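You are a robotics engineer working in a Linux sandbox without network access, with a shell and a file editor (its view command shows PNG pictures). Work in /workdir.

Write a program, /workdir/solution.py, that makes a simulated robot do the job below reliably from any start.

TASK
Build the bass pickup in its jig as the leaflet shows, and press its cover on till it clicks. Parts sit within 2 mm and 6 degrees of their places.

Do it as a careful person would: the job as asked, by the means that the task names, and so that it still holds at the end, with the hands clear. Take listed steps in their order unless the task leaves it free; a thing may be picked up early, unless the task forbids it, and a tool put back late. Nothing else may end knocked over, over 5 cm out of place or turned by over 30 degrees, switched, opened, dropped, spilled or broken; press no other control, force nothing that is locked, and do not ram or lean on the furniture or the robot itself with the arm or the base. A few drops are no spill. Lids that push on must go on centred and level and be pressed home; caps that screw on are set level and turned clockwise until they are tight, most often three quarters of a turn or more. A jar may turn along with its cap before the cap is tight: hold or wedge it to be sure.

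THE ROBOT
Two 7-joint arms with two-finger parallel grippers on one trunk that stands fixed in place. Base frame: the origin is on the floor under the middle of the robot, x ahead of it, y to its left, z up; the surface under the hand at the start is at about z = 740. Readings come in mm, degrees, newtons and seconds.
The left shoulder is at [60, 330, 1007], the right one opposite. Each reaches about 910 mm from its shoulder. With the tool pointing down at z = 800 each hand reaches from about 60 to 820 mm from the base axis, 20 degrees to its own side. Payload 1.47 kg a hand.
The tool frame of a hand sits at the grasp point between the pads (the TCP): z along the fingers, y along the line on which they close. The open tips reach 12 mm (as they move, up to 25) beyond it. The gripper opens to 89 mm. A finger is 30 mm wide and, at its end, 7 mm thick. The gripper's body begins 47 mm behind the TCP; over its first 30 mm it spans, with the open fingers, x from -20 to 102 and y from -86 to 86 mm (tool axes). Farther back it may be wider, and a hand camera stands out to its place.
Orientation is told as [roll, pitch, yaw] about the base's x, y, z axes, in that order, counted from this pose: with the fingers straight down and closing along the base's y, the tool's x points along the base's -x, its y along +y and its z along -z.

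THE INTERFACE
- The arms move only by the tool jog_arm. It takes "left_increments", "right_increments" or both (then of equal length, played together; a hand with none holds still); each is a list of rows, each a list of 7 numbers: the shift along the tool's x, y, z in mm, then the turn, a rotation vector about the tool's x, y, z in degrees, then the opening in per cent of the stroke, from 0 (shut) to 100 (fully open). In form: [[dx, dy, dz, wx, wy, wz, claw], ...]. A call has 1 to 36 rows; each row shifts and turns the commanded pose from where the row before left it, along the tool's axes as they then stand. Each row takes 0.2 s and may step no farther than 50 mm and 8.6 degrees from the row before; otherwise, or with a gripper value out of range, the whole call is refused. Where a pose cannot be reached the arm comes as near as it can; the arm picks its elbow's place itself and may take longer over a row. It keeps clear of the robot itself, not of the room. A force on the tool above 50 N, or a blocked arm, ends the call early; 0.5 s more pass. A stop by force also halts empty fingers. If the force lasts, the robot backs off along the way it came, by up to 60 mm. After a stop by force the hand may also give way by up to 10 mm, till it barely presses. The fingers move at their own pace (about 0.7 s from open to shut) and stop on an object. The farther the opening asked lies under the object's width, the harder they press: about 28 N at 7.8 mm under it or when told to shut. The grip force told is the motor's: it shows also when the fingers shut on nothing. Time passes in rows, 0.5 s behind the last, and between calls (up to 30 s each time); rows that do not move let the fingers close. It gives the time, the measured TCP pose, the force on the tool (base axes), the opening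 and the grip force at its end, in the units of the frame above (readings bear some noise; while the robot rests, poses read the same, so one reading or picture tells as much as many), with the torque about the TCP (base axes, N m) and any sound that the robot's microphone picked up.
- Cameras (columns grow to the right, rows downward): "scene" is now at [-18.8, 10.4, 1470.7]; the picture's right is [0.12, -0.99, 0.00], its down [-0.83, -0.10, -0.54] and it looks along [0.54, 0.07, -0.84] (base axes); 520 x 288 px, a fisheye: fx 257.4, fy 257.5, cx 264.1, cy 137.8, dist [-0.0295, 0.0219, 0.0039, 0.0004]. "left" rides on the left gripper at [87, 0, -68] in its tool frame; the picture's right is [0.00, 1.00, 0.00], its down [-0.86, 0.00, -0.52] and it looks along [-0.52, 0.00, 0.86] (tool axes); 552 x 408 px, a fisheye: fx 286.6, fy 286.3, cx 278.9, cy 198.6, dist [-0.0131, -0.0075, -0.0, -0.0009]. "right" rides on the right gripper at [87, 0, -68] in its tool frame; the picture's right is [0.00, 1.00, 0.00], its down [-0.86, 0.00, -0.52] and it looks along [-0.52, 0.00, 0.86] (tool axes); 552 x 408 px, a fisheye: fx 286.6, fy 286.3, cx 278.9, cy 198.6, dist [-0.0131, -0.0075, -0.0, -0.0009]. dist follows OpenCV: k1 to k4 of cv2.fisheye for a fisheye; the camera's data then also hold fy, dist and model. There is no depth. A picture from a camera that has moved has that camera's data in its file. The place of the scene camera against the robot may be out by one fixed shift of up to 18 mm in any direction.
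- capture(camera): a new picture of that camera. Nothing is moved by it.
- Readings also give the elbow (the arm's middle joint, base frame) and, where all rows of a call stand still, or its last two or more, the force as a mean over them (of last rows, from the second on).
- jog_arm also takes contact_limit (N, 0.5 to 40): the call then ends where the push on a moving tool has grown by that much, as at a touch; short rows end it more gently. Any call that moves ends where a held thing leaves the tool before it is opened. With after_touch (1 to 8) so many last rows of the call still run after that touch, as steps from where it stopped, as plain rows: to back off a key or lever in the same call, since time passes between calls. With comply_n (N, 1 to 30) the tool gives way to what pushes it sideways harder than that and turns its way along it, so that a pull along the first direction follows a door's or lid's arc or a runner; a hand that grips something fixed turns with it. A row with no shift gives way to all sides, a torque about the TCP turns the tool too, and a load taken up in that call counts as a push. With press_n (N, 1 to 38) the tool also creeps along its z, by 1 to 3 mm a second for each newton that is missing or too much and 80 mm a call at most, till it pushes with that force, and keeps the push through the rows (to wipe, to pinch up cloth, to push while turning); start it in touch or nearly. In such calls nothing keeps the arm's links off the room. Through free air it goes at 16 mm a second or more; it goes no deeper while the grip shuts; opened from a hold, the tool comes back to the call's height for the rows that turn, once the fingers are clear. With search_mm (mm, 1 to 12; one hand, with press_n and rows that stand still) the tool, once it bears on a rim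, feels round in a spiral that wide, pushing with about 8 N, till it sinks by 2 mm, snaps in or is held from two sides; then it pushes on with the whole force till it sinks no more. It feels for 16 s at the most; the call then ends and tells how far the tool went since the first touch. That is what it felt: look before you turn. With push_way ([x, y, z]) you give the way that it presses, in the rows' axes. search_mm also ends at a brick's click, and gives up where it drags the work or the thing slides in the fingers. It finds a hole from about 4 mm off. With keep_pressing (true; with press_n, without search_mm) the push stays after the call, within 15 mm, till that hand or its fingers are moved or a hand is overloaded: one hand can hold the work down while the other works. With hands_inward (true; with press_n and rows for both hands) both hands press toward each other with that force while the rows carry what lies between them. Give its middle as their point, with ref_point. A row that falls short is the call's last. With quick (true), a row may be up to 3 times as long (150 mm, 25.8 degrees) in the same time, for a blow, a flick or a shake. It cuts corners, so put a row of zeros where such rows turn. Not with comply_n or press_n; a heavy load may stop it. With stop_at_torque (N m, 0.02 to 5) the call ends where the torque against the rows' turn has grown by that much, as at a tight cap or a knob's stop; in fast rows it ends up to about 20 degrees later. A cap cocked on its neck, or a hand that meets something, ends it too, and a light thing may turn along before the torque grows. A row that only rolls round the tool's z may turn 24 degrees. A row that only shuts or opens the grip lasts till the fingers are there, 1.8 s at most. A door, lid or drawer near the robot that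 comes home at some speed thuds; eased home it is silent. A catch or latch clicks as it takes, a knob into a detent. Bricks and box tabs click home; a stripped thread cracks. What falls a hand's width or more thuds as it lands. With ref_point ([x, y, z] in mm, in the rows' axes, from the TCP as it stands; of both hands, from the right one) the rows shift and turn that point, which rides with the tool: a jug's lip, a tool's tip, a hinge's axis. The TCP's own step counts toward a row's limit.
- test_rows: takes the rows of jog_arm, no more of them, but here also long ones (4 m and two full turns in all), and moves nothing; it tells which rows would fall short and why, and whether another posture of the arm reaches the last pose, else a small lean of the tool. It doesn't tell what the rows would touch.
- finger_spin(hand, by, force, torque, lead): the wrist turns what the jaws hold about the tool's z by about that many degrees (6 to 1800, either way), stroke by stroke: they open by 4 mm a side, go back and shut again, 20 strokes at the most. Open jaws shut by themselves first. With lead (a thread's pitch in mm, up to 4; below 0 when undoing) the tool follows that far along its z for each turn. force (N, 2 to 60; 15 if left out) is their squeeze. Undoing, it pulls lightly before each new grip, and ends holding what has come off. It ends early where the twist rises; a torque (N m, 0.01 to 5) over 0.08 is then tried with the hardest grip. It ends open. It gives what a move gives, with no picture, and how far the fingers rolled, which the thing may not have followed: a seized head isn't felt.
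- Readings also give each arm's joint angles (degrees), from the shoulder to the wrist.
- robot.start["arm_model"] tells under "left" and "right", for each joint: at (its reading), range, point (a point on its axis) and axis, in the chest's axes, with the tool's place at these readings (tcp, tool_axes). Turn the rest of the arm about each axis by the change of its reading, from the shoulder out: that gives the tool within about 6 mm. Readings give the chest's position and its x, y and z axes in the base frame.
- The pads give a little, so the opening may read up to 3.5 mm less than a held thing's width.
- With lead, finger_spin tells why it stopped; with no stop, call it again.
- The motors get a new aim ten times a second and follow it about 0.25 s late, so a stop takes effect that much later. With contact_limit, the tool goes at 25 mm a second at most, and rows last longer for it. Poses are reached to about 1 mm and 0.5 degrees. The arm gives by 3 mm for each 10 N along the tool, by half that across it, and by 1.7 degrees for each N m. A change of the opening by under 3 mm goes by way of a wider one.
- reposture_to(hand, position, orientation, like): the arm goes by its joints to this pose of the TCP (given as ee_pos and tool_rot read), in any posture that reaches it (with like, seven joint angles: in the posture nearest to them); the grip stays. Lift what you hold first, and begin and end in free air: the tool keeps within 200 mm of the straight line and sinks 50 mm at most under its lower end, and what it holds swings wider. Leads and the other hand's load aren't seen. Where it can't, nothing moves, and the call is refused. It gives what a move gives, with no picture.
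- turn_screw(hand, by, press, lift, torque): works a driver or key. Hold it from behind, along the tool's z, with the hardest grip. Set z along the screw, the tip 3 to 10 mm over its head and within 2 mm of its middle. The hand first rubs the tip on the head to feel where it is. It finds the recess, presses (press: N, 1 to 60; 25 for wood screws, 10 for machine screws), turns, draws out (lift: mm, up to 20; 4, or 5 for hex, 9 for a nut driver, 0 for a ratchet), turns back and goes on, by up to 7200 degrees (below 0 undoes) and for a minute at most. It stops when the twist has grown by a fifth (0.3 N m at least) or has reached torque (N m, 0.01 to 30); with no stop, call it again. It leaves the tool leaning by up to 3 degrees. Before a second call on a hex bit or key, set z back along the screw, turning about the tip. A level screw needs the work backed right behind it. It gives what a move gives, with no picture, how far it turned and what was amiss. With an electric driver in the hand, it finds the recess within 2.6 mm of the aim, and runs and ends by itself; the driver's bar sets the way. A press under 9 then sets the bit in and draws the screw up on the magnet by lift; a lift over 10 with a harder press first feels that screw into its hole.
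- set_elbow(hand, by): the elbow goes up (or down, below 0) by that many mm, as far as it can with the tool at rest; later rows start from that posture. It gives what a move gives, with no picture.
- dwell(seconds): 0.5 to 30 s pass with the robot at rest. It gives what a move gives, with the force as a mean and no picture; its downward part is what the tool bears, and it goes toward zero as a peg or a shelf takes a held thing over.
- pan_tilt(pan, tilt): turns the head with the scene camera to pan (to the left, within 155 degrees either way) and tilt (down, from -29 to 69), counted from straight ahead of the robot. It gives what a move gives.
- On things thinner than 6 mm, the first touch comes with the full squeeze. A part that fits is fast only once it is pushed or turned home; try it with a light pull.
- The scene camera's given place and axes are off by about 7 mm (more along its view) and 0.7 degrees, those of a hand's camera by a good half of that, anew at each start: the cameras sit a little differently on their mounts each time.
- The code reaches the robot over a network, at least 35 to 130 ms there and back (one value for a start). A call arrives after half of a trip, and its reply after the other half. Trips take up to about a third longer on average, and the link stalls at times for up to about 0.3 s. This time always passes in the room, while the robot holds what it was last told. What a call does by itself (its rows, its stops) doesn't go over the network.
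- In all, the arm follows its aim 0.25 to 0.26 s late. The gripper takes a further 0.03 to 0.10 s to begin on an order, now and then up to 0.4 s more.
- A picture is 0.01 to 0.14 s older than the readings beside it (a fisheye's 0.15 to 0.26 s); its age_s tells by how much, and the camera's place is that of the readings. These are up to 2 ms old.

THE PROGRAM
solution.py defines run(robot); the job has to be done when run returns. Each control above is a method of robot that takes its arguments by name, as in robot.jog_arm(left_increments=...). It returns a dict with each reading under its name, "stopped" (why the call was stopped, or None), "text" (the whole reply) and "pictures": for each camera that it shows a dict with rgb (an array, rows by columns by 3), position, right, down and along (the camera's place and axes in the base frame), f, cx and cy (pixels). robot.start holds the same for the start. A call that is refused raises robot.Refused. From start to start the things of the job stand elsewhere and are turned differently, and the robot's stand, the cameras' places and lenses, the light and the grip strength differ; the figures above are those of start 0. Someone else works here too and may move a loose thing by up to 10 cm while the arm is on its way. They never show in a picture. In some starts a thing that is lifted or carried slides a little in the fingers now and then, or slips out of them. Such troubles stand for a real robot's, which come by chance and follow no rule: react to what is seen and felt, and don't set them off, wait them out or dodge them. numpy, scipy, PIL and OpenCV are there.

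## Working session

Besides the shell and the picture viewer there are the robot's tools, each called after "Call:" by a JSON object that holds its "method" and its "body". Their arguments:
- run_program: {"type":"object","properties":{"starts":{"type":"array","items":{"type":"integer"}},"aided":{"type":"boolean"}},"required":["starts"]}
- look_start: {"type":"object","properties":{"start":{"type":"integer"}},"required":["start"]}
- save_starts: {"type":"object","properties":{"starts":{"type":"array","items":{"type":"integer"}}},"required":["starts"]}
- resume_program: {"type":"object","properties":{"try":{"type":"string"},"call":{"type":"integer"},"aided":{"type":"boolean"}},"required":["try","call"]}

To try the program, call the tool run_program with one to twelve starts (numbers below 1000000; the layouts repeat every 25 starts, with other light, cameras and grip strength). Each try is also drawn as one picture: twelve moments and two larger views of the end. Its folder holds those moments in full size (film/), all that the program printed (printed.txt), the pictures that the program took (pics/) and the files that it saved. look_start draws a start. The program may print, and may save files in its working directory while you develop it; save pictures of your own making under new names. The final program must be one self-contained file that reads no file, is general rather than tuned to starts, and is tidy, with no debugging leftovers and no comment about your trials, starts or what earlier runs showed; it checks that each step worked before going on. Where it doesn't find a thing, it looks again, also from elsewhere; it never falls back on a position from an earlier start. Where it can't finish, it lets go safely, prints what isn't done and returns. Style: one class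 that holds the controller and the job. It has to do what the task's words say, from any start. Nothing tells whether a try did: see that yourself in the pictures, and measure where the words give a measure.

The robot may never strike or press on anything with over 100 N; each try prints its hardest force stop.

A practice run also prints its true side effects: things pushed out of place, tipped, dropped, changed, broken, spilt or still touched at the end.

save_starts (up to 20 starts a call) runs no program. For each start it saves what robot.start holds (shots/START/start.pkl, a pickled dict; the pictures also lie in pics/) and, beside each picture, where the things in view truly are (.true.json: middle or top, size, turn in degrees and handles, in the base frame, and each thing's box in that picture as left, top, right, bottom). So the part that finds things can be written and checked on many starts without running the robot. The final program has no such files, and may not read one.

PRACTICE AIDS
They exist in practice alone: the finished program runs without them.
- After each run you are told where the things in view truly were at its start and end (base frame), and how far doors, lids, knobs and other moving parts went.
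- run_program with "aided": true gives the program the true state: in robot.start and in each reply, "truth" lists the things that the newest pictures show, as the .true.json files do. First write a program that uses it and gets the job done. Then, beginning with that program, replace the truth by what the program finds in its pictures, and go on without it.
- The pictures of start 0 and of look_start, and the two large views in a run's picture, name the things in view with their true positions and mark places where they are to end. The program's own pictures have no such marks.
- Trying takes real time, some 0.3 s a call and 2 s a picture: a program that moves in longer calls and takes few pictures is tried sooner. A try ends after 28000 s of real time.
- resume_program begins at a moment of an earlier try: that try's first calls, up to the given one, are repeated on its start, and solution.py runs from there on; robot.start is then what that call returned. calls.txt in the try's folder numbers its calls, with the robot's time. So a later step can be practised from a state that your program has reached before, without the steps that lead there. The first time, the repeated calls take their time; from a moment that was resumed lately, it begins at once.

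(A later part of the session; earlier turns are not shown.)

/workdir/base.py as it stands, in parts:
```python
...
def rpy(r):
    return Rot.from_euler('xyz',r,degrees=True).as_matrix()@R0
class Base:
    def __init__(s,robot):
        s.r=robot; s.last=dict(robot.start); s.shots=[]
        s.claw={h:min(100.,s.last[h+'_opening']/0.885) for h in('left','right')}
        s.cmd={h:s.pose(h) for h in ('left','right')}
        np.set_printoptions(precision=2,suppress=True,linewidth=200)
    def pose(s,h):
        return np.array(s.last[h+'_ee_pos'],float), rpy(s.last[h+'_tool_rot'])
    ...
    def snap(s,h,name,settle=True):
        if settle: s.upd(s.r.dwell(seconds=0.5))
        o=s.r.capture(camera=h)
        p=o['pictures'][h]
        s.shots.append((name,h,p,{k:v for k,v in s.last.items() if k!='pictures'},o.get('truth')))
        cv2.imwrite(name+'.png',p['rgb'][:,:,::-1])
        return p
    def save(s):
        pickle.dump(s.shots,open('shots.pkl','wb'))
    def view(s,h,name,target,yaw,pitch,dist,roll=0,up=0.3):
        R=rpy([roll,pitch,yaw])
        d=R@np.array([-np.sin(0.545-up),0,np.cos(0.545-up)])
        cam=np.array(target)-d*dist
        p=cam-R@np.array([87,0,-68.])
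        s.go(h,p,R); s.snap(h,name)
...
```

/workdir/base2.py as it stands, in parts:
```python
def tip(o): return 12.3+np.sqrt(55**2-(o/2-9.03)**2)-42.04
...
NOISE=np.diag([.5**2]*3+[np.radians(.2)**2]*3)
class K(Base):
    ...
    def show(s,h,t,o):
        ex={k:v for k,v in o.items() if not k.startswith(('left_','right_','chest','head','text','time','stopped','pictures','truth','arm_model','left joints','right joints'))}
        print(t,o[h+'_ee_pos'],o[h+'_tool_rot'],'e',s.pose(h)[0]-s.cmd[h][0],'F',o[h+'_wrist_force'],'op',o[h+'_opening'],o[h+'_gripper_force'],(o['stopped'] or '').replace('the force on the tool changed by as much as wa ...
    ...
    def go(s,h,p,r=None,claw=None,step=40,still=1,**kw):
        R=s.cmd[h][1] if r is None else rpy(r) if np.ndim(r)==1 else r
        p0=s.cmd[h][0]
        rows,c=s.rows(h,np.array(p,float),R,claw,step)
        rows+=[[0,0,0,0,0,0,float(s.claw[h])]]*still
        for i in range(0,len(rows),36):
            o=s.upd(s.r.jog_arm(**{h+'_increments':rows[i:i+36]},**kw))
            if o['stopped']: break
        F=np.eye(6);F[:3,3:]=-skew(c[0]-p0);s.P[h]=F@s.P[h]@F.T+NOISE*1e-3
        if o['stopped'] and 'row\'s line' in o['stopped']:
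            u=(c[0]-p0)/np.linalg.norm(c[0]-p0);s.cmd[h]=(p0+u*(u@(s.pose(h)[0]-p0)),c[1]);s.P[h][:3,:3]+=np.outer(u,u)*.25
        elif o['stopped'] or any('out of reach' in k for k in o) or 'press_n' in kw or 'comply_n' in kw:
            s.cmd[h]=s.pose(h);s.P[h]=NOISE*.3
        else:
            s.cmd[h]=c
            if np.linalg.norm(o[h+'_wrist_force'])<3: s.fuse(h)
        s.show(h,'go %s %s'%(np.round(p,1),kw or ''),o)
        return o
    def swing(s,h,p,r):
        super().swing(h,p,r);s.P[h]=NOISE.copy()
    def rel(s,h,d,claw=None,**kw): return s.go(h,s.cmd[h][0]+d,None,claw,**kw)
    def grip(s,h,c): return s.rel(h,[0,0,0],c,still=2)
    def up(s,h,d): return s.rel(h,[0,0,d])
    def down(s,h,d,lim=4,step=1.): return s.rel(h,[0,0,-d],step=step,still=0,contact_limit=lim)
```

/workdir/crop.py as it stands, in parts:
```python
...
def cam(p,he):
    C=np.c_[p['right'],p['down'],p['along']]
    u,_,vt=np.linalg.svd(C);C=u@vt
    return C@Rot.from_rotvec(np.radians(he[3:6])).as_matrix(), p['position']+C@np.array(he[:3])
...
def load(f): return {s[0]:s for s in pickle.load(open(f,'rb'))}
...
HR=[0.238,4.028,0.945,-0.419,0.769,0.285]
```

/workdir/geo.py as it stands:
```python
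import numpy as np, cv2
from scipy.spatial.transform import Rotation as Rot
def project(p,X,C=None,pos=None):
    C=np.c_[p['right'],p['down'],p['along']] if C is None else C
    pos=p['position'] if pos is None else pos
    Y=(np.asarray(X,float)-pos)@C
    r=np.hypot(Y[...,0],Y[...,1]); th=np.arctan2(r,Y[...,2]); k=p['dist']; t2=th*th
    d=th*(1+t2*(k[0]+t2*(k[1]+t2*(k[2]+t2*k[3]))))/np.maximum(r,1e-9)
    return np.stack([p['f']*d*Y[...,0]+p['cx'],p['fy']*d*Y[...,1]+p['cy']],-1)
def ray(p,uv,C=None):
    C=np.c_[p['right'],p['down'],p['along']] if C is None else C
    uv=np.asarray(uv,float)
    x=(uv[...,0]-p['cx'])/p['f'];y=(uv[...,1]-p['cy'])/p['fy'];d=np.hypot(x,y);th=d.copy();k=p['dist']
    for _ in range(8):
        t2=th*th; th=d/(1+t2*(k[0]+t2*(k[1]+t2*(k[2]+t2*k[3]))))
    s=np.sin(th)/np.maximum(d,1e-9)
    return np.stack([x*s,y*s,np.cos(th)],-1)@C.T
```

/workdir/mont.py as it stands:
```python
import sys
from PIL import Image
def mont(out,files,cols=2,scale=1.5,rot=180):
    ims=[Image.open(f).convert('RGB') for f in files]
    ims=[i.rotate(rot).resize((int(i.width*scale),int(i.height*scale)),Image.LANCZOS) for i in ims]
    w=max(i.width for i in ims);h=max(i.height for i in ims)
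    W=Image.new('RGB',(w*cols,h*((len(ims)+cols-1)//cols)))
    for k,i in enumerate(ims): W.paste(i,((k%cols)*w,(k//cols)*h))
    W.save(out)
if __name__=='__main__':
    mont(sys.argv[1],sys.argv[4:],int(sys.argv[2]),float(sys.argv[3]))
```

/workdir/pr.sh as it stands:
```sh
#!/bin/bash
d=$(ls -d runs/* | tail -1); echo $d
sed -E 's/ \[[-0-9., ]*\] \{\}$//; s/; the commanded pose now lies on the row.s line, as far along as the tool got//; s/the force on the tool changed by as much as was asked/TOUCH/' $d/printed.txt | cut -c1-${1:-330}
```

View /workdir/v/m.png

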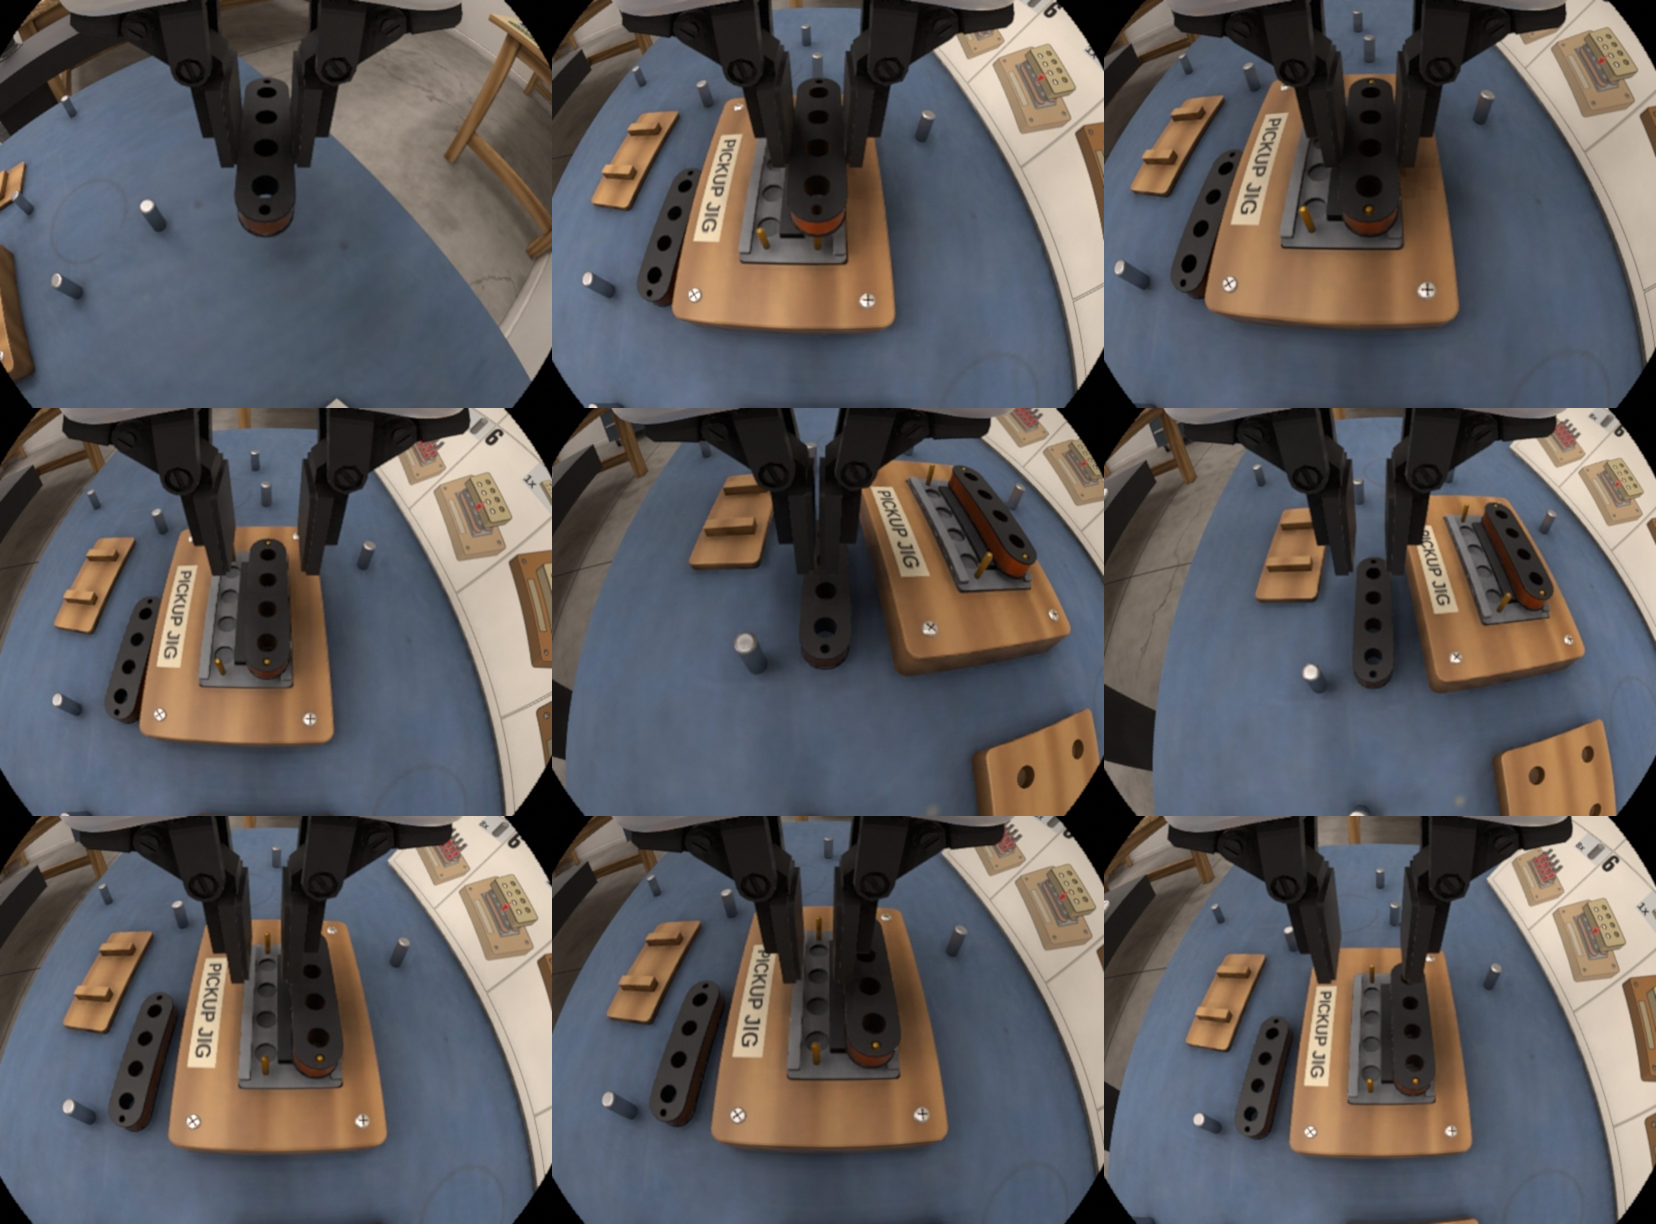

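```bash
cd /workdir && cat > t.py <<'E'
from crop import *
from base import rpy
S=load('runs/008_start0/shots.pkl')
ims=[]
for n in ('g1','g2','g3'):
    s=S[n];p=s[2];T=np.array(s[3]['left_ee_pos']);R=rpy(s[3]['left_tool_rot'])
    C,pos=cam(p,HR);res=.2
    gx=np.arange(-70,70,res) if n!='g1' else np.arange(-70,150,res);gz=np.arange(-130,35,res)
    u=np.array([1.,0,0])
    X=T+[0,-15 if n!='g1' else -13,0]+gx[None,:,None]*u+gz[:,None,None]*np.array([0,0,-1.])
    if n=='g1': X=X[:,::1]
    uv=project(p,X,C,pos).astype('f4')
    im=cv2.remap(p['rgb'],uv[...,0],uv[...,1],cv2.INTER_CUBIC);im=(255*(im/255.)**.5).astype('u1')
    for x in np.arange(-70,150,10):
        for z in np.arange(-130,35,10):
            cv2.circle(im,(int((x+70)/res),int((z+130)/res)),2,(255,0,0) if x and z else (0,255,0),-1)
    ims.append(im);print(n,T,s[3]['left_opening'])
cv2.imwrite('v/m.png',np.hstack([ims[0][:,200:],ims[1][:,100:-100],ims[2]])[:,:,::-1])
E
python t.py
```

```text
g1 [449.3 111.2 951.4] 13.5
g2 [449.  109.8 949.8] 13.5
g3 [449.  109.7 949.8] 53.5
```

View /workdir/v/m.png

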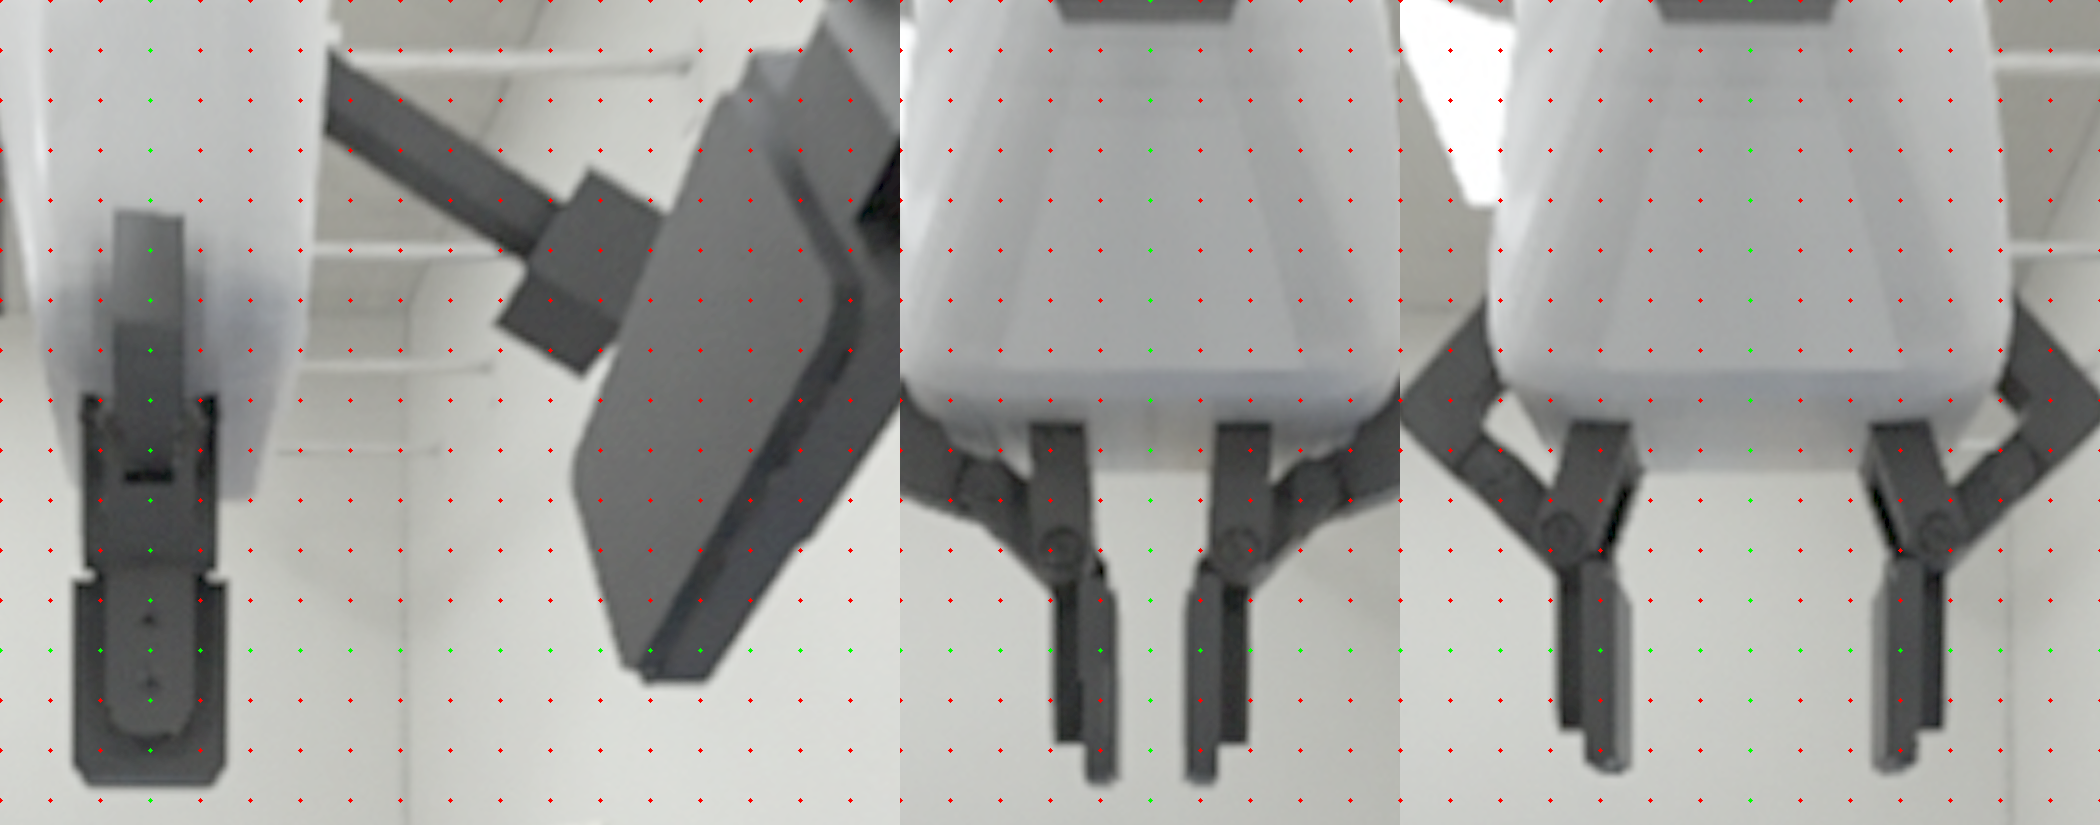

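```bash
cd /workdir && sed -i "s/'right joints'))}/'right joints','stops so'))}/" base2.py && cat base.py base2.py > solution.py; cat >> solution.py <<'E'
def pick(b,h,c,yaw,z,w,op,name,lean=0):
    R=rpy([0,lean,yaw]);t=np.array([c[0],c[1],z])-R[:,2]*tip(w)
    b.go(h,t+[0,0,80],R,claw=op)
    b.go(h,t+[0,0,20])
    b.go(h,t,step=4)
    b.grip(h,max(0,(w-9)/.885));p,R=b.pose(h);off=R.T@(np.array([c[0],c[1],740])-p);off[1]=0
    b.up(h,70);b.snap(h,name+'a');return off
def run(robot):
    b=K(robot)
    b.swing('left',[400,400,1000],[0,0,180])
    b.swing('right',[400,-300,1000],[0,0,180])
    h='left'
    def place(off,c,z,d,name,op,what,search=True,lim=4,R=rpy([0,0,90])):
        t=np.array([c[0],c[1],z])-R@off
        b.go(h,t+[0,0,45],R);b.go(h,t+[0,0,12],R);b.go(h,t+[0,0,4],R,step=2);b.snap(h,name+'b');b.tell(what)
        o=b.down(h,4+d,lim);print('   DEPTH',t[2]-b.pose(h)[0][2]);b.snap(h,name+'c');b.tell(what)
        if search and t[2]-b.pose(h)[0][2]<2:
            b.rel(h,[0,0,0],still=2,press_n=8,search_mm=3);b.snap(h,name+'d');b.tell(what)
        b.grip(h,op);b.up(h,40);b.snap(h,name+'e');b.tell(what)
    def tell(n):
        for t in b.shots[-1][4]:
            if n in t['name'] and t['centre'][2]>760: print('    TRUE',t['name'],t['centre'],t['yaw'],t['tilt'],t['foot_top_z'])
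    b.tell=tell
    off=pick(b,h,[588,238.5],78,743.6,48,68,'p');place(off,[675,60],762,4,'p',60,'base')
    off=pick(b,h,[541,103],84,756.5,11,30,'b');off[2]-=14;place(off,[675,60],764,3,'b',18,'bar')
    off=pick(b,h,[699.3,322],147,748,22,45,'c');place(off,[686.5,60],780,14,'c',32,'coil')
    b.go(h,[603,36,850],[0,0,85],claw=8);b.go(h,[603,36,784]);b.down(h,10,3)
    b.rel(h,[-22,0,0],step=3,press_n=6);b.up(h,40);b.snap(h,'d')
    t=min([t for t in b.shots[-1][4] if 'coil' in t['name']],key=lambda t:t['centre'][2]);print(t)
    off=pick(b,h,t['centre'],t['yaw']%180,748.5,22,34,'e');place(off,[663.5,60],780,8,'e',30,'coil')
    print('POLES')
    P=[(491,215),(683,192),(575,-75),(759,116),(503,-90),(670,261),(558,-3),(592,159)]
    H=[(675+i*11.5,60+j*19) for i in(1,-1) for j in(1.5,.5,-.5,-1.5)]
    E=[(0,0),(.7,0),(0,.7),(0,0),(1.3,0),(0,1.3),(-2,0),(0,-2)]
    for i,(p,q,e) in enumerate(zip(P,H,E)):
        print('pole',i,e)
        if i==3:
            off=pick(b,h,p,170,757,9.5,25,'q%d'%i,lean=10);place(off,np.add(q,e),780,10,'q%d'%i,16,'pole',R=rpy([0,10,90]))
        else:
            off=pick(b,h,p,120,757,9.5,25,'q%d'%i);place(off,np.add(q,e),780,10,'q%d'%i,16,'pole')
    b.save()
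E
```

```text
(no output)
```

Call:
{"method": "run_program", "body": {"starts": [0], "aided": true}}

```text
start 0: the program ran to its end; ended at 337 s after 246 calls; force stops 0; side effects: none; picture: runs/011_start0/film.png
truly, at the start (base frame, mm): pickup baseplate middle [588.0, 239.0, 750.0], turned -102.0 degrees; ferrite bar middle [541.0, 103.0, 757.0], turned -96.0 degrees; wound coil middle [603.0, 36.0, 746.0], turned -95.0 degrees; wound coil middle [699.0, 322.0, 746.0], turned 147.0 degrees; pole piece middle [491.0, 215.0, 752.0], turned 129.0 degrees; pole piece middle [683.0, 192.0, 752.0], turned 156.0 degrees; pole piece middle [575.0, -75.0, 752.0], turned 37.0 degrees; pole piece middle [759.0, 116.0, 752.0], turned -86.0 degrees; pole piece middle [503.0, -90.0, 752.0], turned 81.0 degrees; pole piece middle [670.0, 261.0, 752.0], turned 5.0 degrees; pole piece middle [558.0, -3.0, 752.0], turned 38.0 degrees; pole piece middle [592.0, 159.0, 752.0], turned 64.0 degrees; pickup cover middle [531.0, -176.0, 750.0], turned 173.0 degrees; magnet rest middle [541.0, 103.0, 747.0], turned -96.0 degrees; pole holder middle [685.0, -130.0, 747.0], turned -90.0 degrees
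truly, at the end (base frame, mm): pickup baseplate middle [675.0, 60.0, 769.0], turned -90.0 degrees; ferrite bar middle [675.0, 60.0, 764.0], turned -90.0 degrees; wound coil middle [664.0, 59.0, 773.0], turned -90.0 degrees; wound coil middle [687.0, 60.0, 773.0], turned 90.0 degrees; pole piece middle [687.0, 69.0, 773.0], turned 123.0 degrees; pole piece middle [687.0, 50.0, 773.0], turned 12.0 degrees; pole piece middle [687.0, 32.0, 773.0], turned -169.0 degrees; pole piece middle [664.0, 88.0, 773.0], turned 57.0 degrees; pole piece middle [664.0, 69.0, 773.0], turned -32.0 degrees; pole piece middle [664.0, 36.0, 785.0], turned 16.0 degrees; pickup cover middle [531.0, -176.0, 750.0], turned 173.0 degrees; magnet rest middle [541.0, 103.0, 747.0], turned -96.0 degrees; pole holder middle [685.0, -130.0, 747.0], turned -90.0 degrees; leaflet middle [923.0, 93.0, 873.0], turned -84.0 degrees
piece [686.0, 32.0, 773.0] -170.0 0 [761.0, 785.0]
    TRUE pole piece [663.0, 89.0, 773.0] 58.0 0 [761.0, 785.0]
    TRUE pole piece [663.0, 70.0, 773.0] -32.0 0 [761.0, 785.0]
    TRUE pole piece [663.0, 50.0, 773.0] 12.0 0 [761.0, 785.0]
    TRUE pole piece [664.0, 29.0, 797.0] 34.0 3 [784.0, 809.0]
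go [663.5  29.2 811.6] {'contact_limit': 4} [663.9, 27.9, 821.5] [0.0, -0.3, 90.3] e [ 0.37 -1.3  -0.  ] F [-0.1, 0.6, 0.7] op 9.4 27.4 stopped in row 9 (left hand): TOUCH 312.4 
   DEPTH 0.10329020081121598
    TRUE pole piece [686.0, 89.0, 773.0] 101.0 0 [761.0, 785.0]
    TRUE pole piece [686.0, 70.0, 773.0] 123.0 0 [761.0, 785.0]
    TRUE pole piece [686.0, 51.0, 773.0] 12.0 0 [761.0, 785.0]
    TRUE pole piece [686.0, 32.0, 773.0] -170.0 0 [761.0, 785.0]
    TRUE pole piece [663.0, 89.0, 773.0] 58.0 0 [761.0, 785.0]
    TRUE pole piece [663.0, 70.0, 773.0] -32.0 0 [761.0, 785.0]
    TRUE pole piece [663.0, 50.0, 773.0] 12.0 0 [761.0, 785.0]
    TRUE pole piece [664.0, 28.0, 792.0] 34.0 2 [780.0, 804.0]
go [663.5  29.2 821.5] {'press_n': 8, 'search_mm': 3} [664.5, 27.4, 817.4] [-0.5, -0.2, 89.2] e [0. 0. 0.] F [1.4, 3.8, 7.4] op 9.7 28.0  330.9 {'the left tool went since the first touch': [-0.2, -0.8, -3.6]}
    TRUE pole piece [687.0, 88.0, 773.0] 101.0 0 [761.0, 785.0]
    TRUE pole piece [687.0, 69.0, 773.0] 123.0 0 [761.0, 785.0]
    TRUE pole piece [687.0, 50.0, 773.0] 12.0 0 [761.0, 785.0]
    TRUE pole piece [687.0, 32.0, 773.0] -169.0 0 [761.0, 785.0]
    TRUE pole piece [664.0, 88.0, 773.0] 57.0 0 [761.0, 785.0]
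    TRUE pole piece [664.0, 69.0, 773.0] -32.0 0 [761.0, 785.0]
    TRUE pole piece [664.0, 50.0, 773.0] 12.0 0 [761.0, 785.0]
    TRUE pole piece [665.0, 27.0, 792.0] 35.0 3 [779.0, 804.0]
go [664.5  27.4 817.4]  [664.2, 27.1, 817.7] [-0.5, -0.2, 89.0] e [-0.23 -0.23  0.23] F [-0.1, 0.5, 0.2] op 14.3 0.1  333.9 
go [664.4  27.3 857.5]  [661.3, 26.4, 851.3] [0.0, -0.1, 90.0] e [-2.52 -0.73 -5.01] F [-0.5, -0.4, -0.2] op 14.3 0.0  335.6 
    TRUE pole piece [687.0, 88.0, 773.0] 101.0 0 [761.0, 785.0]
    TRUE pole piece [687.0, 69.0, 773.0] 123.0 0 [761.0, 785.0]
    TRUE pole piece [687.0, 50.0, 773.0] 12.0 0 [761.0, 785.0]
    TRUE pole piece [687.0, 32.0, 773.0] -169.0 0 [761.0, 785.0]
    TRUE pole piece [664.0, 88.0, 773.0] 57.0 0 [761.0, 785.0]
    TRUE pole piece [664.0, 69.0, 773.0] -32.0 0 [761.0, 785.0]
    TRUE pole piece [664.0, 50.0, 773.0] 12.0 0 [761.0, 785.0]
    TRUE pole piece [664.0, 36.0, 785.0] 16.0 64 [774.0, 797.0]
```

```bash
cd /workdir && ./pr.sh 260 | sed -n '/POLES/,$p' | grep -v "773.0\] .* 0 \[761.0, 785.0\]" | grep -E "TRUE|DEPTH|^pole|limit|press|stopped|reach" ; ./pr.sh | grep -B3 -A22 "press_n': 6" | cut -c1-200;  python mont.py v/m.png 3 1 runs/011_start0/{ec,ee,q0a,q0b,q0e,q4c,q6e,q7d,q7e}.png
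```

```text
pole 0 (0, 0)
    TRUE pole piece [686.0, 89.0, 795.0] 99.0 1 [783.0, 807.0]
go [686.4  89.  812.4] {'contact_limit': 4} [686.4, 88.7, 822.6] [0.0, 0.0, 90.0] e [-0.04 -0.26  0.  ] F [0.2, 1.5, 0.1] op 9.4 27.8 stopped in row 9 (left hand): TOUCH 128.5 
   DEPTH -0.09982389270396652
    TRUE pole piece [686.0, 88.0, 792.0] 99.0 1 [780.0, 804.0]
go [686.4  89.  822.6] {'press_n': 8, 'search_mm': 3} [685.8, 88.8, 804.7] [-0.4, 0.1, 90.3] e [0. 0. 0.] F [2.5, -1.0, 6.7] op 9.4 28.0  148.1 {'the left tool went since the first touch': [-0.2, 0.3, 0.0]}
    TRUE pole piece [686.0, 88.0, 774.0] 100.0 1 [762.0, 786.0]
pole 1 (0.7, 0)
    TRUE pole piece [686.0, 69.0, 793.0] 127.0 1 [781.0, 805.0]
go [687.1  71.1 808.8] {'contact_limit': 4} [686.6, 71.1, 806.6] [0.2, -0.5, 89.8] e [-0.45 -0.06 -2.  ] F [-0.9, 0.1, -0.7] op 9.2 28.2  171.2 
   DEPTH 12.492475551381176
    TRUE pole piece [686.0, 89.0, 773.0] 101.0 1 [761.0, 785.0]
    TRUE pole piece [687.0, 70.0, 779.0] 127.0 1 [767.0, 792.0]
pole 2 (0, 0.7)
    TRUE pole piece [686.0, 51.0, 795.0] 7.0 1 [783.0, 807.0]
go [686.5  52.4 810.5] {'contact_limit': 4} [685.7, 52.5, 809.7] [0.2, 0.1, 90.0] e [-0.73  0.1  -0.78] F [-0.9, 0.0, -0.3] op 9.3 27.7  194.0 
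   DEPTH 10.901323098421585
    TRUE pole piece [686.0, 51.0, 781.0] 7.0 1 [769.0, 794.0]
pole 3 (0, 0)
    TRUE pole piece [685.0, 32.0, 795.0] -165.0 2 [783.0, 807.0]
go [686.4  35.7 810.4] {'contact_limit': 4} [686.4, 36.0, 810.2] [0.0, 10.0, 90.2] e [-0.01  0.35 -0.2 ] F [0.6, 0.0, -1.4] op 9.4 28.1  219.6 
   DEPTH 10.29336081467784
    TRUE pole piece [686.0, 32.0, 782.0] -165.0 2 [770.0, 794.0]
pole 4 (1.3, 0)
    TRUE pole piece [665.0, 88.0, 796.0] 52.0 0 [784.0, 808.0]
go [664.8  88.9 811.5] {'contact_limit': 4} [664.4, 88.7, 811.7] [0.3, 0.0, 90.3] e [-0.35 -0.25  0.2 ] F [-1.1, -0.1, 0.0] op 9.5 28.3  243.2 
   DEPTH 9.799999999999955
    TRUE pole piece [664.0, 88.0, 782.0] 52.0 0 [770.0, 794.0]
pole 5 (0, 1.3)
    TRUE pole piece [663.0, 71.0, 795.0] -25.0 1 [783.0, 807.0]
go [663.5  70.6 812.1] {'contact_limit': 4} [663.0, 71.0, 811.4] [0.0, -0.1, 89.8] e [-0.44  0.35 -0.69] F [0.6, -0.5, 0.0] op 9.4 27.8  267.5 
   DEPTH 10.800365401977388
    TRUE pole piece [663.0, 71.0, 782.0] -25.0 1 [769.0, 794.0]
pole 6 (-2, 0)
    TRUE pole piece [661.0, 50.0, 796.0] 8.0 1 [784.0, 808.0]
go [661.5  50.5 811.7] {'contact_limit': 4} [661.9, 50.5, 810.6] [0.1, -0.1, 90.1] e [ 0.38 -0.05 -1.08] F [-0.2, -1.2, 0.4] op 9.8 28.3  290.1 
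   DEPTH 11.100024017375631
    TRUE pole piece [662.0, 50.0, 781.0] 8.0 1 [769.0, 793.0]
pole 7 (0, -2)
    TRUE pole piece [664.0, 29.0, 797.0] 34.0 3 [784.0, 809.0]
go [663.5  29.2 811.6] {'contact_limit': 4} [663.9, 27.9, 821.5] [0.0, -0.3, 90.3] e [ 0.37 -1.3  -0.  ] F [-0.1, 0.6, 0.7] op 9.4 27.4 stopped in row 9 (left hand): TOUCH 312.4 
   DEPTH 0.10329020081121598
    TRUE pole piece [664.0, 28.0, 792.0] 34.0 2 [780.0, 804.0]
go [663.5  29.2 821.5] {'press_n': 8, 'search_mm': 3} [664.5, 27.4, 817.4] [-0.5, -0.2, 89.2] e [0. 0. 0.] F [1.4, 3.8, 7.4] op 9.7 28.0  330.9 {'the left tool went since the first touch': [-0.2, -0.8, -3.6]}
    TRUE pole piece [665.0, 27.0, 792.0] 35.0 3 [779.0, 804.0]
    TRUE pole piece [664.0, 36.0, 785.0] 16.0 64 [774.0, 797.0]
go [603  36 850]  [603.9, 36.4, 850.0] [0.2, 0.1, 85.3] e [ 0.73  0.35 -0.05] F [0.3, 0.1, -0.3] op 6.6 0.0  82.8 
go [603  36 784]  [603.1, 36.8, 782.5] [0.3, 0.1, 85.4] e [ 0.09  0.67 -1.32] F [0.6, -0.2, 0.3] op 6.6 0.1  84.0 
go [603.   36.1 773.8] {'contact_limit': 3} [603.8, 36.1, 779.2] [0.2, 0.1, 85.4] e [ 0.8  -0.03 -0.  ] F [-0.6, -0.8, -0.5] op 6.6 0.1 stopped in row 8 (left hand): TOUCH 86.1 
go [581.   36.1 779.2] {'press_n': 6} [583.4, 35.0, 777.9] [-0.2, 0.1, 85.3] e [0. 0. 0.] F [1.7, -0.7, 4.7] op 6.6 0.1  88.5 
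go [583.4  35.  817.9]  [581.4, 35.2, 814.1] [0.1, 0.0, 85.2] e [-1.52  0.19 -2.92] F [0.1, 0.0, 0.0] op 6.6 0.1  89.5 
{'name': 'wound coil', 'centre': [585.0, 35.0, 746.0], 'size': [86.0, 22.0, 13.0], 'yaw': -96.0, 'tilt': 0, 'foot_top_z': [740.0, 753.0]}
go [585.   35.  853.7]  [583.8, 34.3, 850.1] [0.3, -0.1, 83.8] e [-1.   -0.52 -2.94] F [0.8, 0.3, 0.4] op 29.8 0.0  91.6 
go [585.   35.  793.7]  [583.3, 33.8, 790.2] [0.4, -0.1, 83.9] e [-1.4  -0.98 -2.98] F [0.7, -0.1, 0.3] op 29.8 0.1  92.8 
go [585.   35.  773.7]  [584.5, 35.2, 771.0] [0.4, -0.1, 83.8] e [-0.4   0.19 -2.31] F [-0.5, 0.8, 0.5] op 29.8 0.0  94.6 
go [584.9  35.  773.3]  [584.5, 35.2, 771.1] [0.3, -0.1, 83.9] e [-0.35  0.17 -1.94] F [-0.3, -0.7, -0.5] op 21.9 23.7  96.0 
go [584.8  35.  843. ]  [584.7, 35.6, 841.0] [0.4, -0.1, 83.8] e [-0.16  0.49 -1.81] F [0.3, -0.6, -0.1] op 21.9 24.3  97.1 
go [663.5  60.2 856.1]  [661.9, 61.1, 852.6] [0.2, 0.0, 89.8] e [-1.49  0.77 -3.03] F [1.1, -0.1, 0.3] op 21.9 24.1  99.8 
go [663.5  60.2 823.1]  [662.7, 60.7, 820.3] [0.2, 0.0, 89.7] e [-0.72  0.47 -2.5 ] F [-0.1, 0.8, -1.1] op 21.9 23.6  101.0 
go [663.5  60.2 815.1]  [662.7, 61.2, 813.6] [0.2, 0.0, 89.8] e [-0.75  0.88 -1.34] F [1.2, 0.1, -0.5] op 21.9 23.9  102.5 
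    TRUE wound coil [662.0, 61.0, 789.0] -90.0 0 [783.0, 796.0]
    TRUE wound coil [687.0, 61.0, 773.0] 90.0 0 [767.0, 780.0]
go [663.4  60.3 802.9] {'contact_limit': 4} [663.0, 60.8, 805.0] [0.0, 0.1, 89.7] e [-0.41  0.45  1.88] F [-0.6, -0.6, 2.5] op 21.9 24.4  106.7 
   DEPTH 6.096557530916698
    TRUE wound coil [663.0, 61.0, 781.0] -90.0 0 [774.0, 787.0]
    TRUE wound coil [687.0, 61.0, 773.0] 90.0 0 [767.0, 780.0]
go [663.4  60.3 803.1]  [663.2, 61.1, 804.9] [-0.2, 0.1, 89.7] e [-0.21  0.75  1.78] F [-1.1, -1.5, 3.4] op 26.2 0.0  109.2 
go [663.4  60.3 843.1]  [662.8, 61.3, 842.4] [-0.1, 0.1, 89.7] e [-0.58  0.89 -0.67] F [-0.5, 0.6, 0.1] op 26.2 0.2  110.3 
    TRUE wound coil [664.0, 61.0, 773.0] -90.0 0 [767.0, 780.0]
    TRUE wound coil [687.0, 61.0, 773.0] 90.0 0 [767.0, 780.0]
POLES
pole 0 (0, 0)
```

View /workdir/v/m.png

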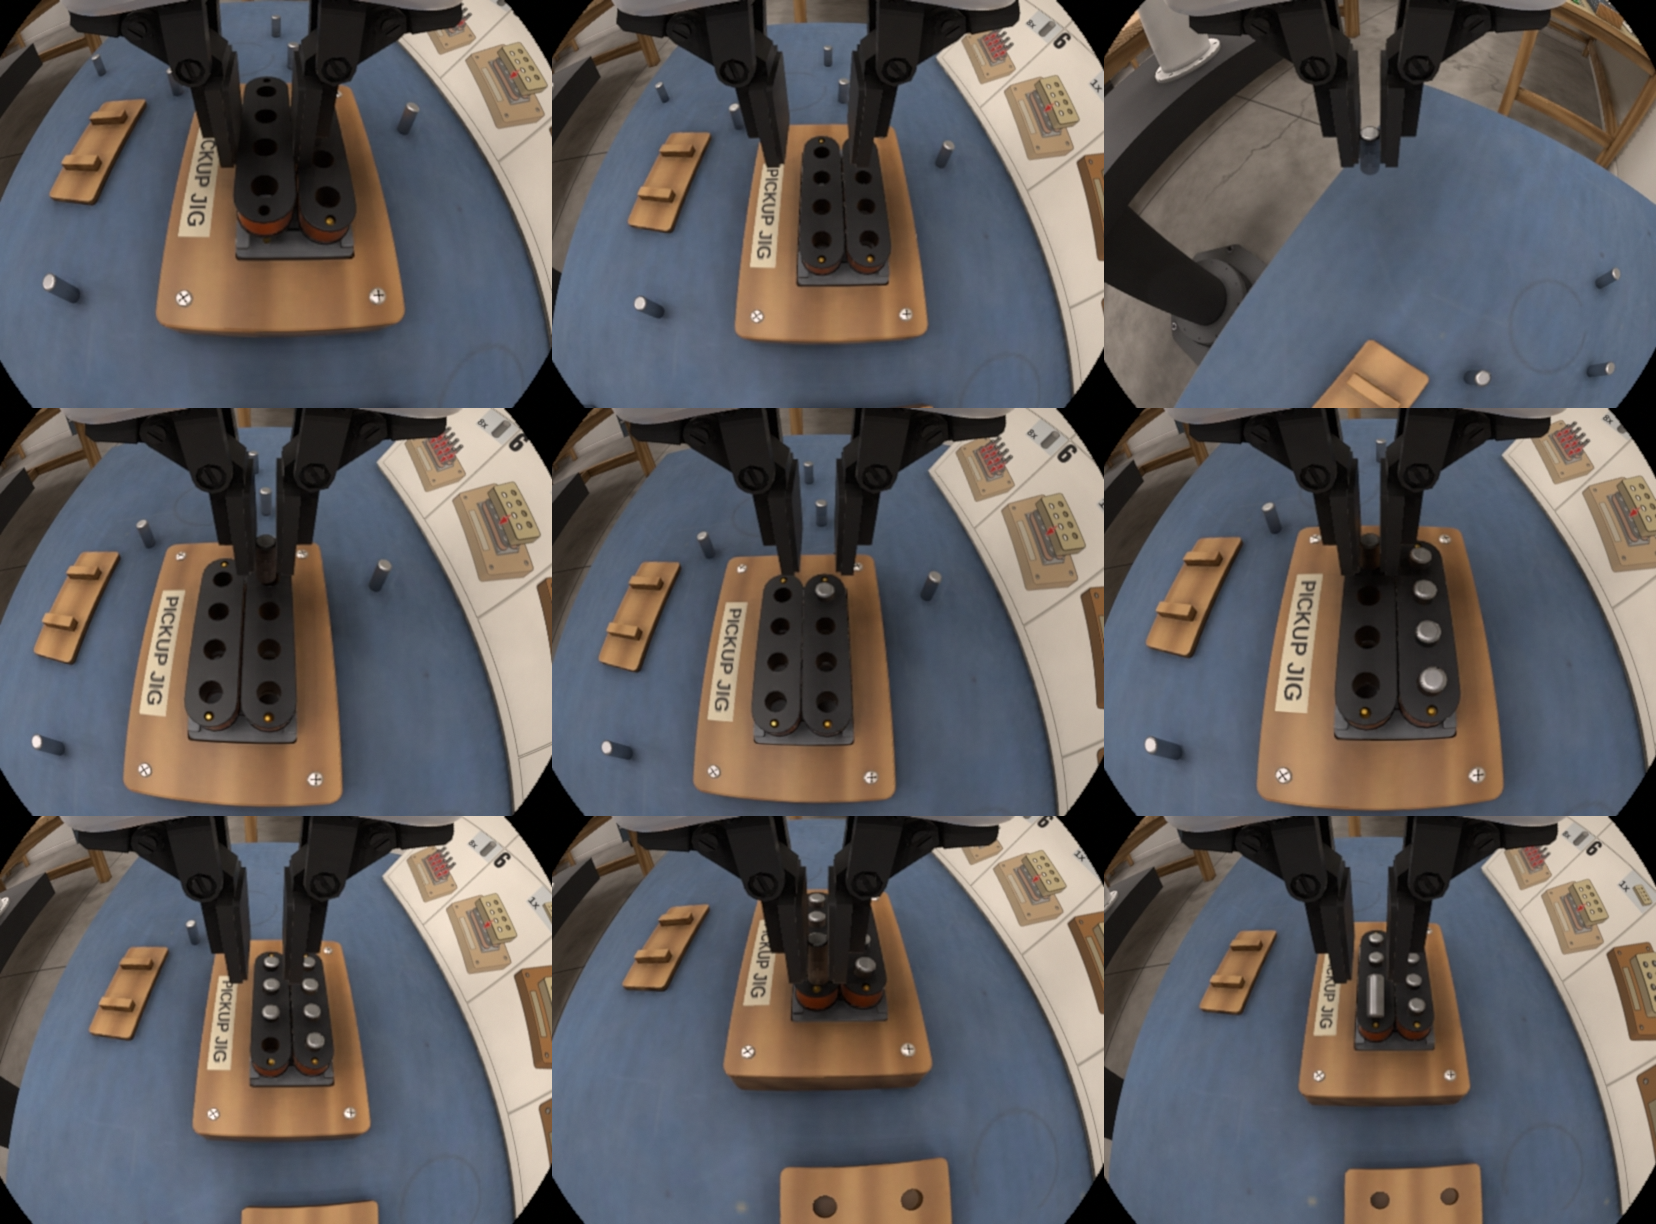

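```bash
cd /workdir && tail -32 runs/011_start0/calls.txt | cut -c1-150; python - <<'E'
s=open('base2.py').read()
s=s.replace("s.cmd[h]=s.pose(h);s.P[h]=NOISE*.3","s.cmd[h]=s.pose(h);s.P[h]=NOISE*(.3 if 'measured one' in (o['stopped'] or '') else 30)")
open('base2.py','w').write(s)
E
```

```text
215 285.5 s jog_arm
216 286.6 s dwell
217 286.6 s capture
218 290.1 s jog_arm
219 291.1 s dwell
220 291.2 s capture
221 292.6 s jog_arm
222 293.7 s jog_arm
223 294.8 s dwell
224 294.9 s capture
225 297.4 s jog_arm
226 298.8 s jog_arm
227 300.5 s jog_arm
228 301.9 s jog_arm
229 303.1 s jog_arm
230 304.2 s dwell
231 304.2 s capture
232 306.2 s jog_arm
233 307.3 s jog_arm
234 308.9 s jog_arm
235 310.0 s dwell
236 310.0 s capture
237 312.4 s jog_arm
238 313.5 s dwell
239 313.6 s capture
240 330.9 s jog_arm
241 332.0 s dwell
242 332.0 s capture
243 333.9 s jog_arm
244 335.6 s jog_arm
245 336.7 s dwell
246 336.7 s capture
```

```bash
cd /workdir && sed -n '/^def pick/,/b.tell=tell/p' runs/011_start0/solution.py | grep -v swing > head.tmp; cat base.py base2.py head.tmp > solution.py; cat >> solution.py <<'E'
    print(list(robot.start))
    b.P[h]=NOISE*3
    off=pick(b,h,(592,159),120,757,9.5,25,'q');place(off,(663.7,31.3),780,10,'q',16,'pole')
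    b.view(h,'v0',[675,60,780],90,0,130)
    off=pick(b,h,(531,-176),173,750,53,75,'k');R=rpy([0,0,90])
    t=np.array([675,60,785])-R@off
    b.go(h,t+[0,0,45],R);b.go(h,t+[0,0,12],R);b.go(h,t+[0,0,4],R,step=2);b.snap(h,'kb');b.tell('cover')
    for i in range(4):
        o=b.down(h,25,4+4*i);print('   DEPTH',t[2]-b.pose(h)[0][2]);b.snap(h,'kc%d'%i);b.tell('cover')
        if i==1: break
    b.grip(h,70);b.up(h,30);b.snap(h,'kd');b.tell('cover')
    b.go(h,[675,60,825],R,claw=8)
    for f in (5,10,15,20,25,30,38):
        b.down(h,25,f,step=.7);b.snap(h,'m%d'%f);b.tell('cover');b.go(h,[675,60,820])
    b.up(h,40);b.snap(h,'n');b.tell('')
    b.save()
E
sed -i "s/s.last=dict(robot.start); s.shots/s.last=dict(robot.start); s.last.update(robot.dwell(seconds=.5)); s.shots/" solution.py
```

```text
(no output)
```

Call:
{"method": "resume_program", "body": {"try": "runs/011_start0", "call": 223, "aided": true}}

```text
start 0: the program ran to its end; ended at 403 s after 77 calls; force stops 0; side effects: none; picture: runs/012_start0/film.png
truly, at the start (base frame, mm): pickup baseplate middle [588.0, 239.0, 750.0], turned -102.0 degrees; ferrite bar middle [541.0, 103.0, 757.0], turned -96.0 degrees; wound coil middle [603.0, 36.0, 746.0], turned -95.0 degrees; wound coil middle [699.0, 322.0, 746.0], turned 147.0 degrees; pole piece middle [491.0, 215.0, 752.0], turned 129.0 degrees; pole piece middle [683.0, 192.0, 752.0], turned 156.0 degrees; pole piece middle [575.0, -75.0, 752.0], turned 37.0 degrees; pole piece middle [759.0, 116.0, 752.0], turned -86.0 degrees; pole piece middle [503.0, -90.0, 752.0], turned 81.0 degrees; pole piece middle [670.0, 261.0, 752.0], turned 5.0 degrees; pole piece middle [558.0, -3.0, 752.0], turned 38.0 degrees;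 pole piece middle [592.0, 159.0, 752.0], turned 64.0 degrees; pickup cover middle [531.0, -176.0, 750.0], turned 173.0 degrees; magnet rest middle [541.0, 103.0, 747.0], turned -96.0 degrees; pole holder middle [685.0, -130.0, 747.0], turned -90.0 degrees
truly, at the end (base frame, mm): pickup baseplate middle [674.0, 60.0, 769.0], turned -90.0 degrees; wound coil middle [663.0, 60.0, 773.0], turned -90.0 degrees; wound coil middle [686.0, 60.0, 773.0], turned 90.0 degrees; pole piece middle [675.0, 70.0, 785.0], turned 94.0 degrees; pole piece middle [575.0, -75.0, 752.0], turned 37.0 degrees; pole piece middle [759.0, 116.0, 752.0], turned -86.0 degrees; pole piece middle [503.0, -90.0, 752.0], turned 81.0 degrees; pole piece middle [670.0, 261.0, 752.0], turned 5.0 degrees; pole piece middle [558.0, -3.0, 752.0], turned 38.0 degrees; pole piece middle [663.0, 32.0, 773.0], turned 33.0 degrees; pickup cover middle [675.0, 57.0, 780.0], turned 88.0 degrees; magnet rest middle [541.0, 103.0, 747.0], turned -96.0 degrees; pole holder middle [685.0, -130.0, 747.0], turned -90.0 degrees; leaflet middle [923.0, 93.0, 873.0], turned -84.0 degrees
op 6.1 0.1  355.0 
go [674.9  60.  794.6] {'contact_limit': 15} [676.5, 59.3, 816.0] [-0.2, 0.2, 90.3] e [ 1.56 -0.72  0.  ] F [-0.4, 0.5, 2.6] op 6.1 0.0 stopped in row 23 (left hand): TOUCH 360.3 
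    TRUE pickup cover [676.0, 58.0, 781.0] 90.0 0 [771.0, 791.0]
go [675  60 820]  [675.7, 60.7, 818.8] [0.0, 0.1, 89.7] e [ 0.62  0.64 -0.46] F [-0.3, -0.6, -0.2] op 6.1 0.1  362.4 
go [675.1  60.1 794.3] {'contact_limit': 20} [677.4, 57.1, 816.1] [-0.8, 0.2, 90.0] e [ 2.32 -2.95  0.  ] F [-1.6, 0.5, 2.4] op 6.3 0.3 stopped in row 30 (left hand): TOUCH 369.0 
    TRUE pickup cover [678.0, 56.0, 781.0] 90.0 0 [771.0, 791.0]
go [675  60 820]  [677.3, 57.3, 817.9] [-0.8, 0.3, 89.9] e [ 2.1  -2.46 -0.8 ] F [-1.2, 0.1, 0.3] op 5.9 0.0  371.1 
go [675.2  59.8 793.7] {'contact_limit': 25} [680.5, 55.0, 816.4] [-1.1, 0.0, 90.1] e [ 5.29 -4.75  0.01] F [-1.6, 0.4, 3.3] op 6.4 0.7 stopped in row 33 (left hand): TOUCH 378.2 
    TRUE pickup cover [678.0, 56.0, 781.0] 90.0 1 [770.0, 792.0]
go [675  60 820]  [680.3, 55.3, 817.9] [-1.2, 0.1, 90.1] e [ 4.82 -4.32 -0.79] F [0.0, 0.5, -0.1] op 5.9 0.1  380.4 
go [675.5  59.6 793.7] {'contact_limit': 30} [684.3, 53.3, 815.9] [-1.9, -0.2, 90.3] e [ 8.82 -6.32 -0.02] F [-1.2, 0.0, 3.2] op 6.4 0.9 stopped in row 36 (left hand): TOUCH 388.6 
    TRUE pickup cover [678.0, 56.0, 781.0] 90.0 4 [768.0, 794.0]
go [675  60 820]  [683.1, 53.5, 817.1] [-1.9, 0.0, 90.2] e [ 7.37 -6.04 -1.12] F [-0.3, 0.9, 0.9] op 6.0 0.1  390.7 
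go [675.7  59.5 793.2] {'contact_limit': 38} [687.7, 52.9, 813.4] [-2.7, 0.1, 90.3] e [12.01 -6.66 20.18] F [-5.0, 0.9, 22.1] op 6.8 1.1  398.5 
    TRUE pickup cover [681.0, 56.0, 781.0] 89.0 22 [762.0, 800.0]
go [675  60 820]  [683.4, 54.2, 820.8] [-2.0, 0.0, 90.2] e [ 7.66 -5.44  0.49] F [1.0, -0.2, 0.1] op 6.1 0.1  400.7 
go [675.7  59.6 860.3]  [680.6, 55.9, 860.4] [-2.0, 0.0, 90.2] e [ 4.49 -3.51  0.06] F [0.6, -0.3, 1.1] op 6.1 0.0  401.8 
    TRUE pickup baseplate [674.0, 60.0, 769.0] -90.0 0 [759.0, 780.0]
    TRUE ferrite bar [675.0, 60.0, 764.0] -90.0 0 [761.0, 767.0]
    TRUE wound coil [663.0, 60.0, 773.0] -90.0 0 [767.0, 780.0]
    TRUE wound coil [686.0, 60.0, 773.0] 90.0 0 [767.0, 780.0]
    TRUE pole piece [686.0, 89.0, 773.0] 102.0 0 [761.0, 785.0]
    TRUE pole piece [675.0, 70.0, 785.0] 94.0 90 [778.0, 791.0]
    TRUE pole piece [663.0, 32.0, 773.0] 33.0 0 [761.0, 785.0]
    TRUE pickup cover [675.0, 57.0, 780.0] 88.0 7 [764.0, 796.0]
    TRUE leaflet [923.0, 93.0, 873.0] -84.0 0 [740.0, 1005.0]
```

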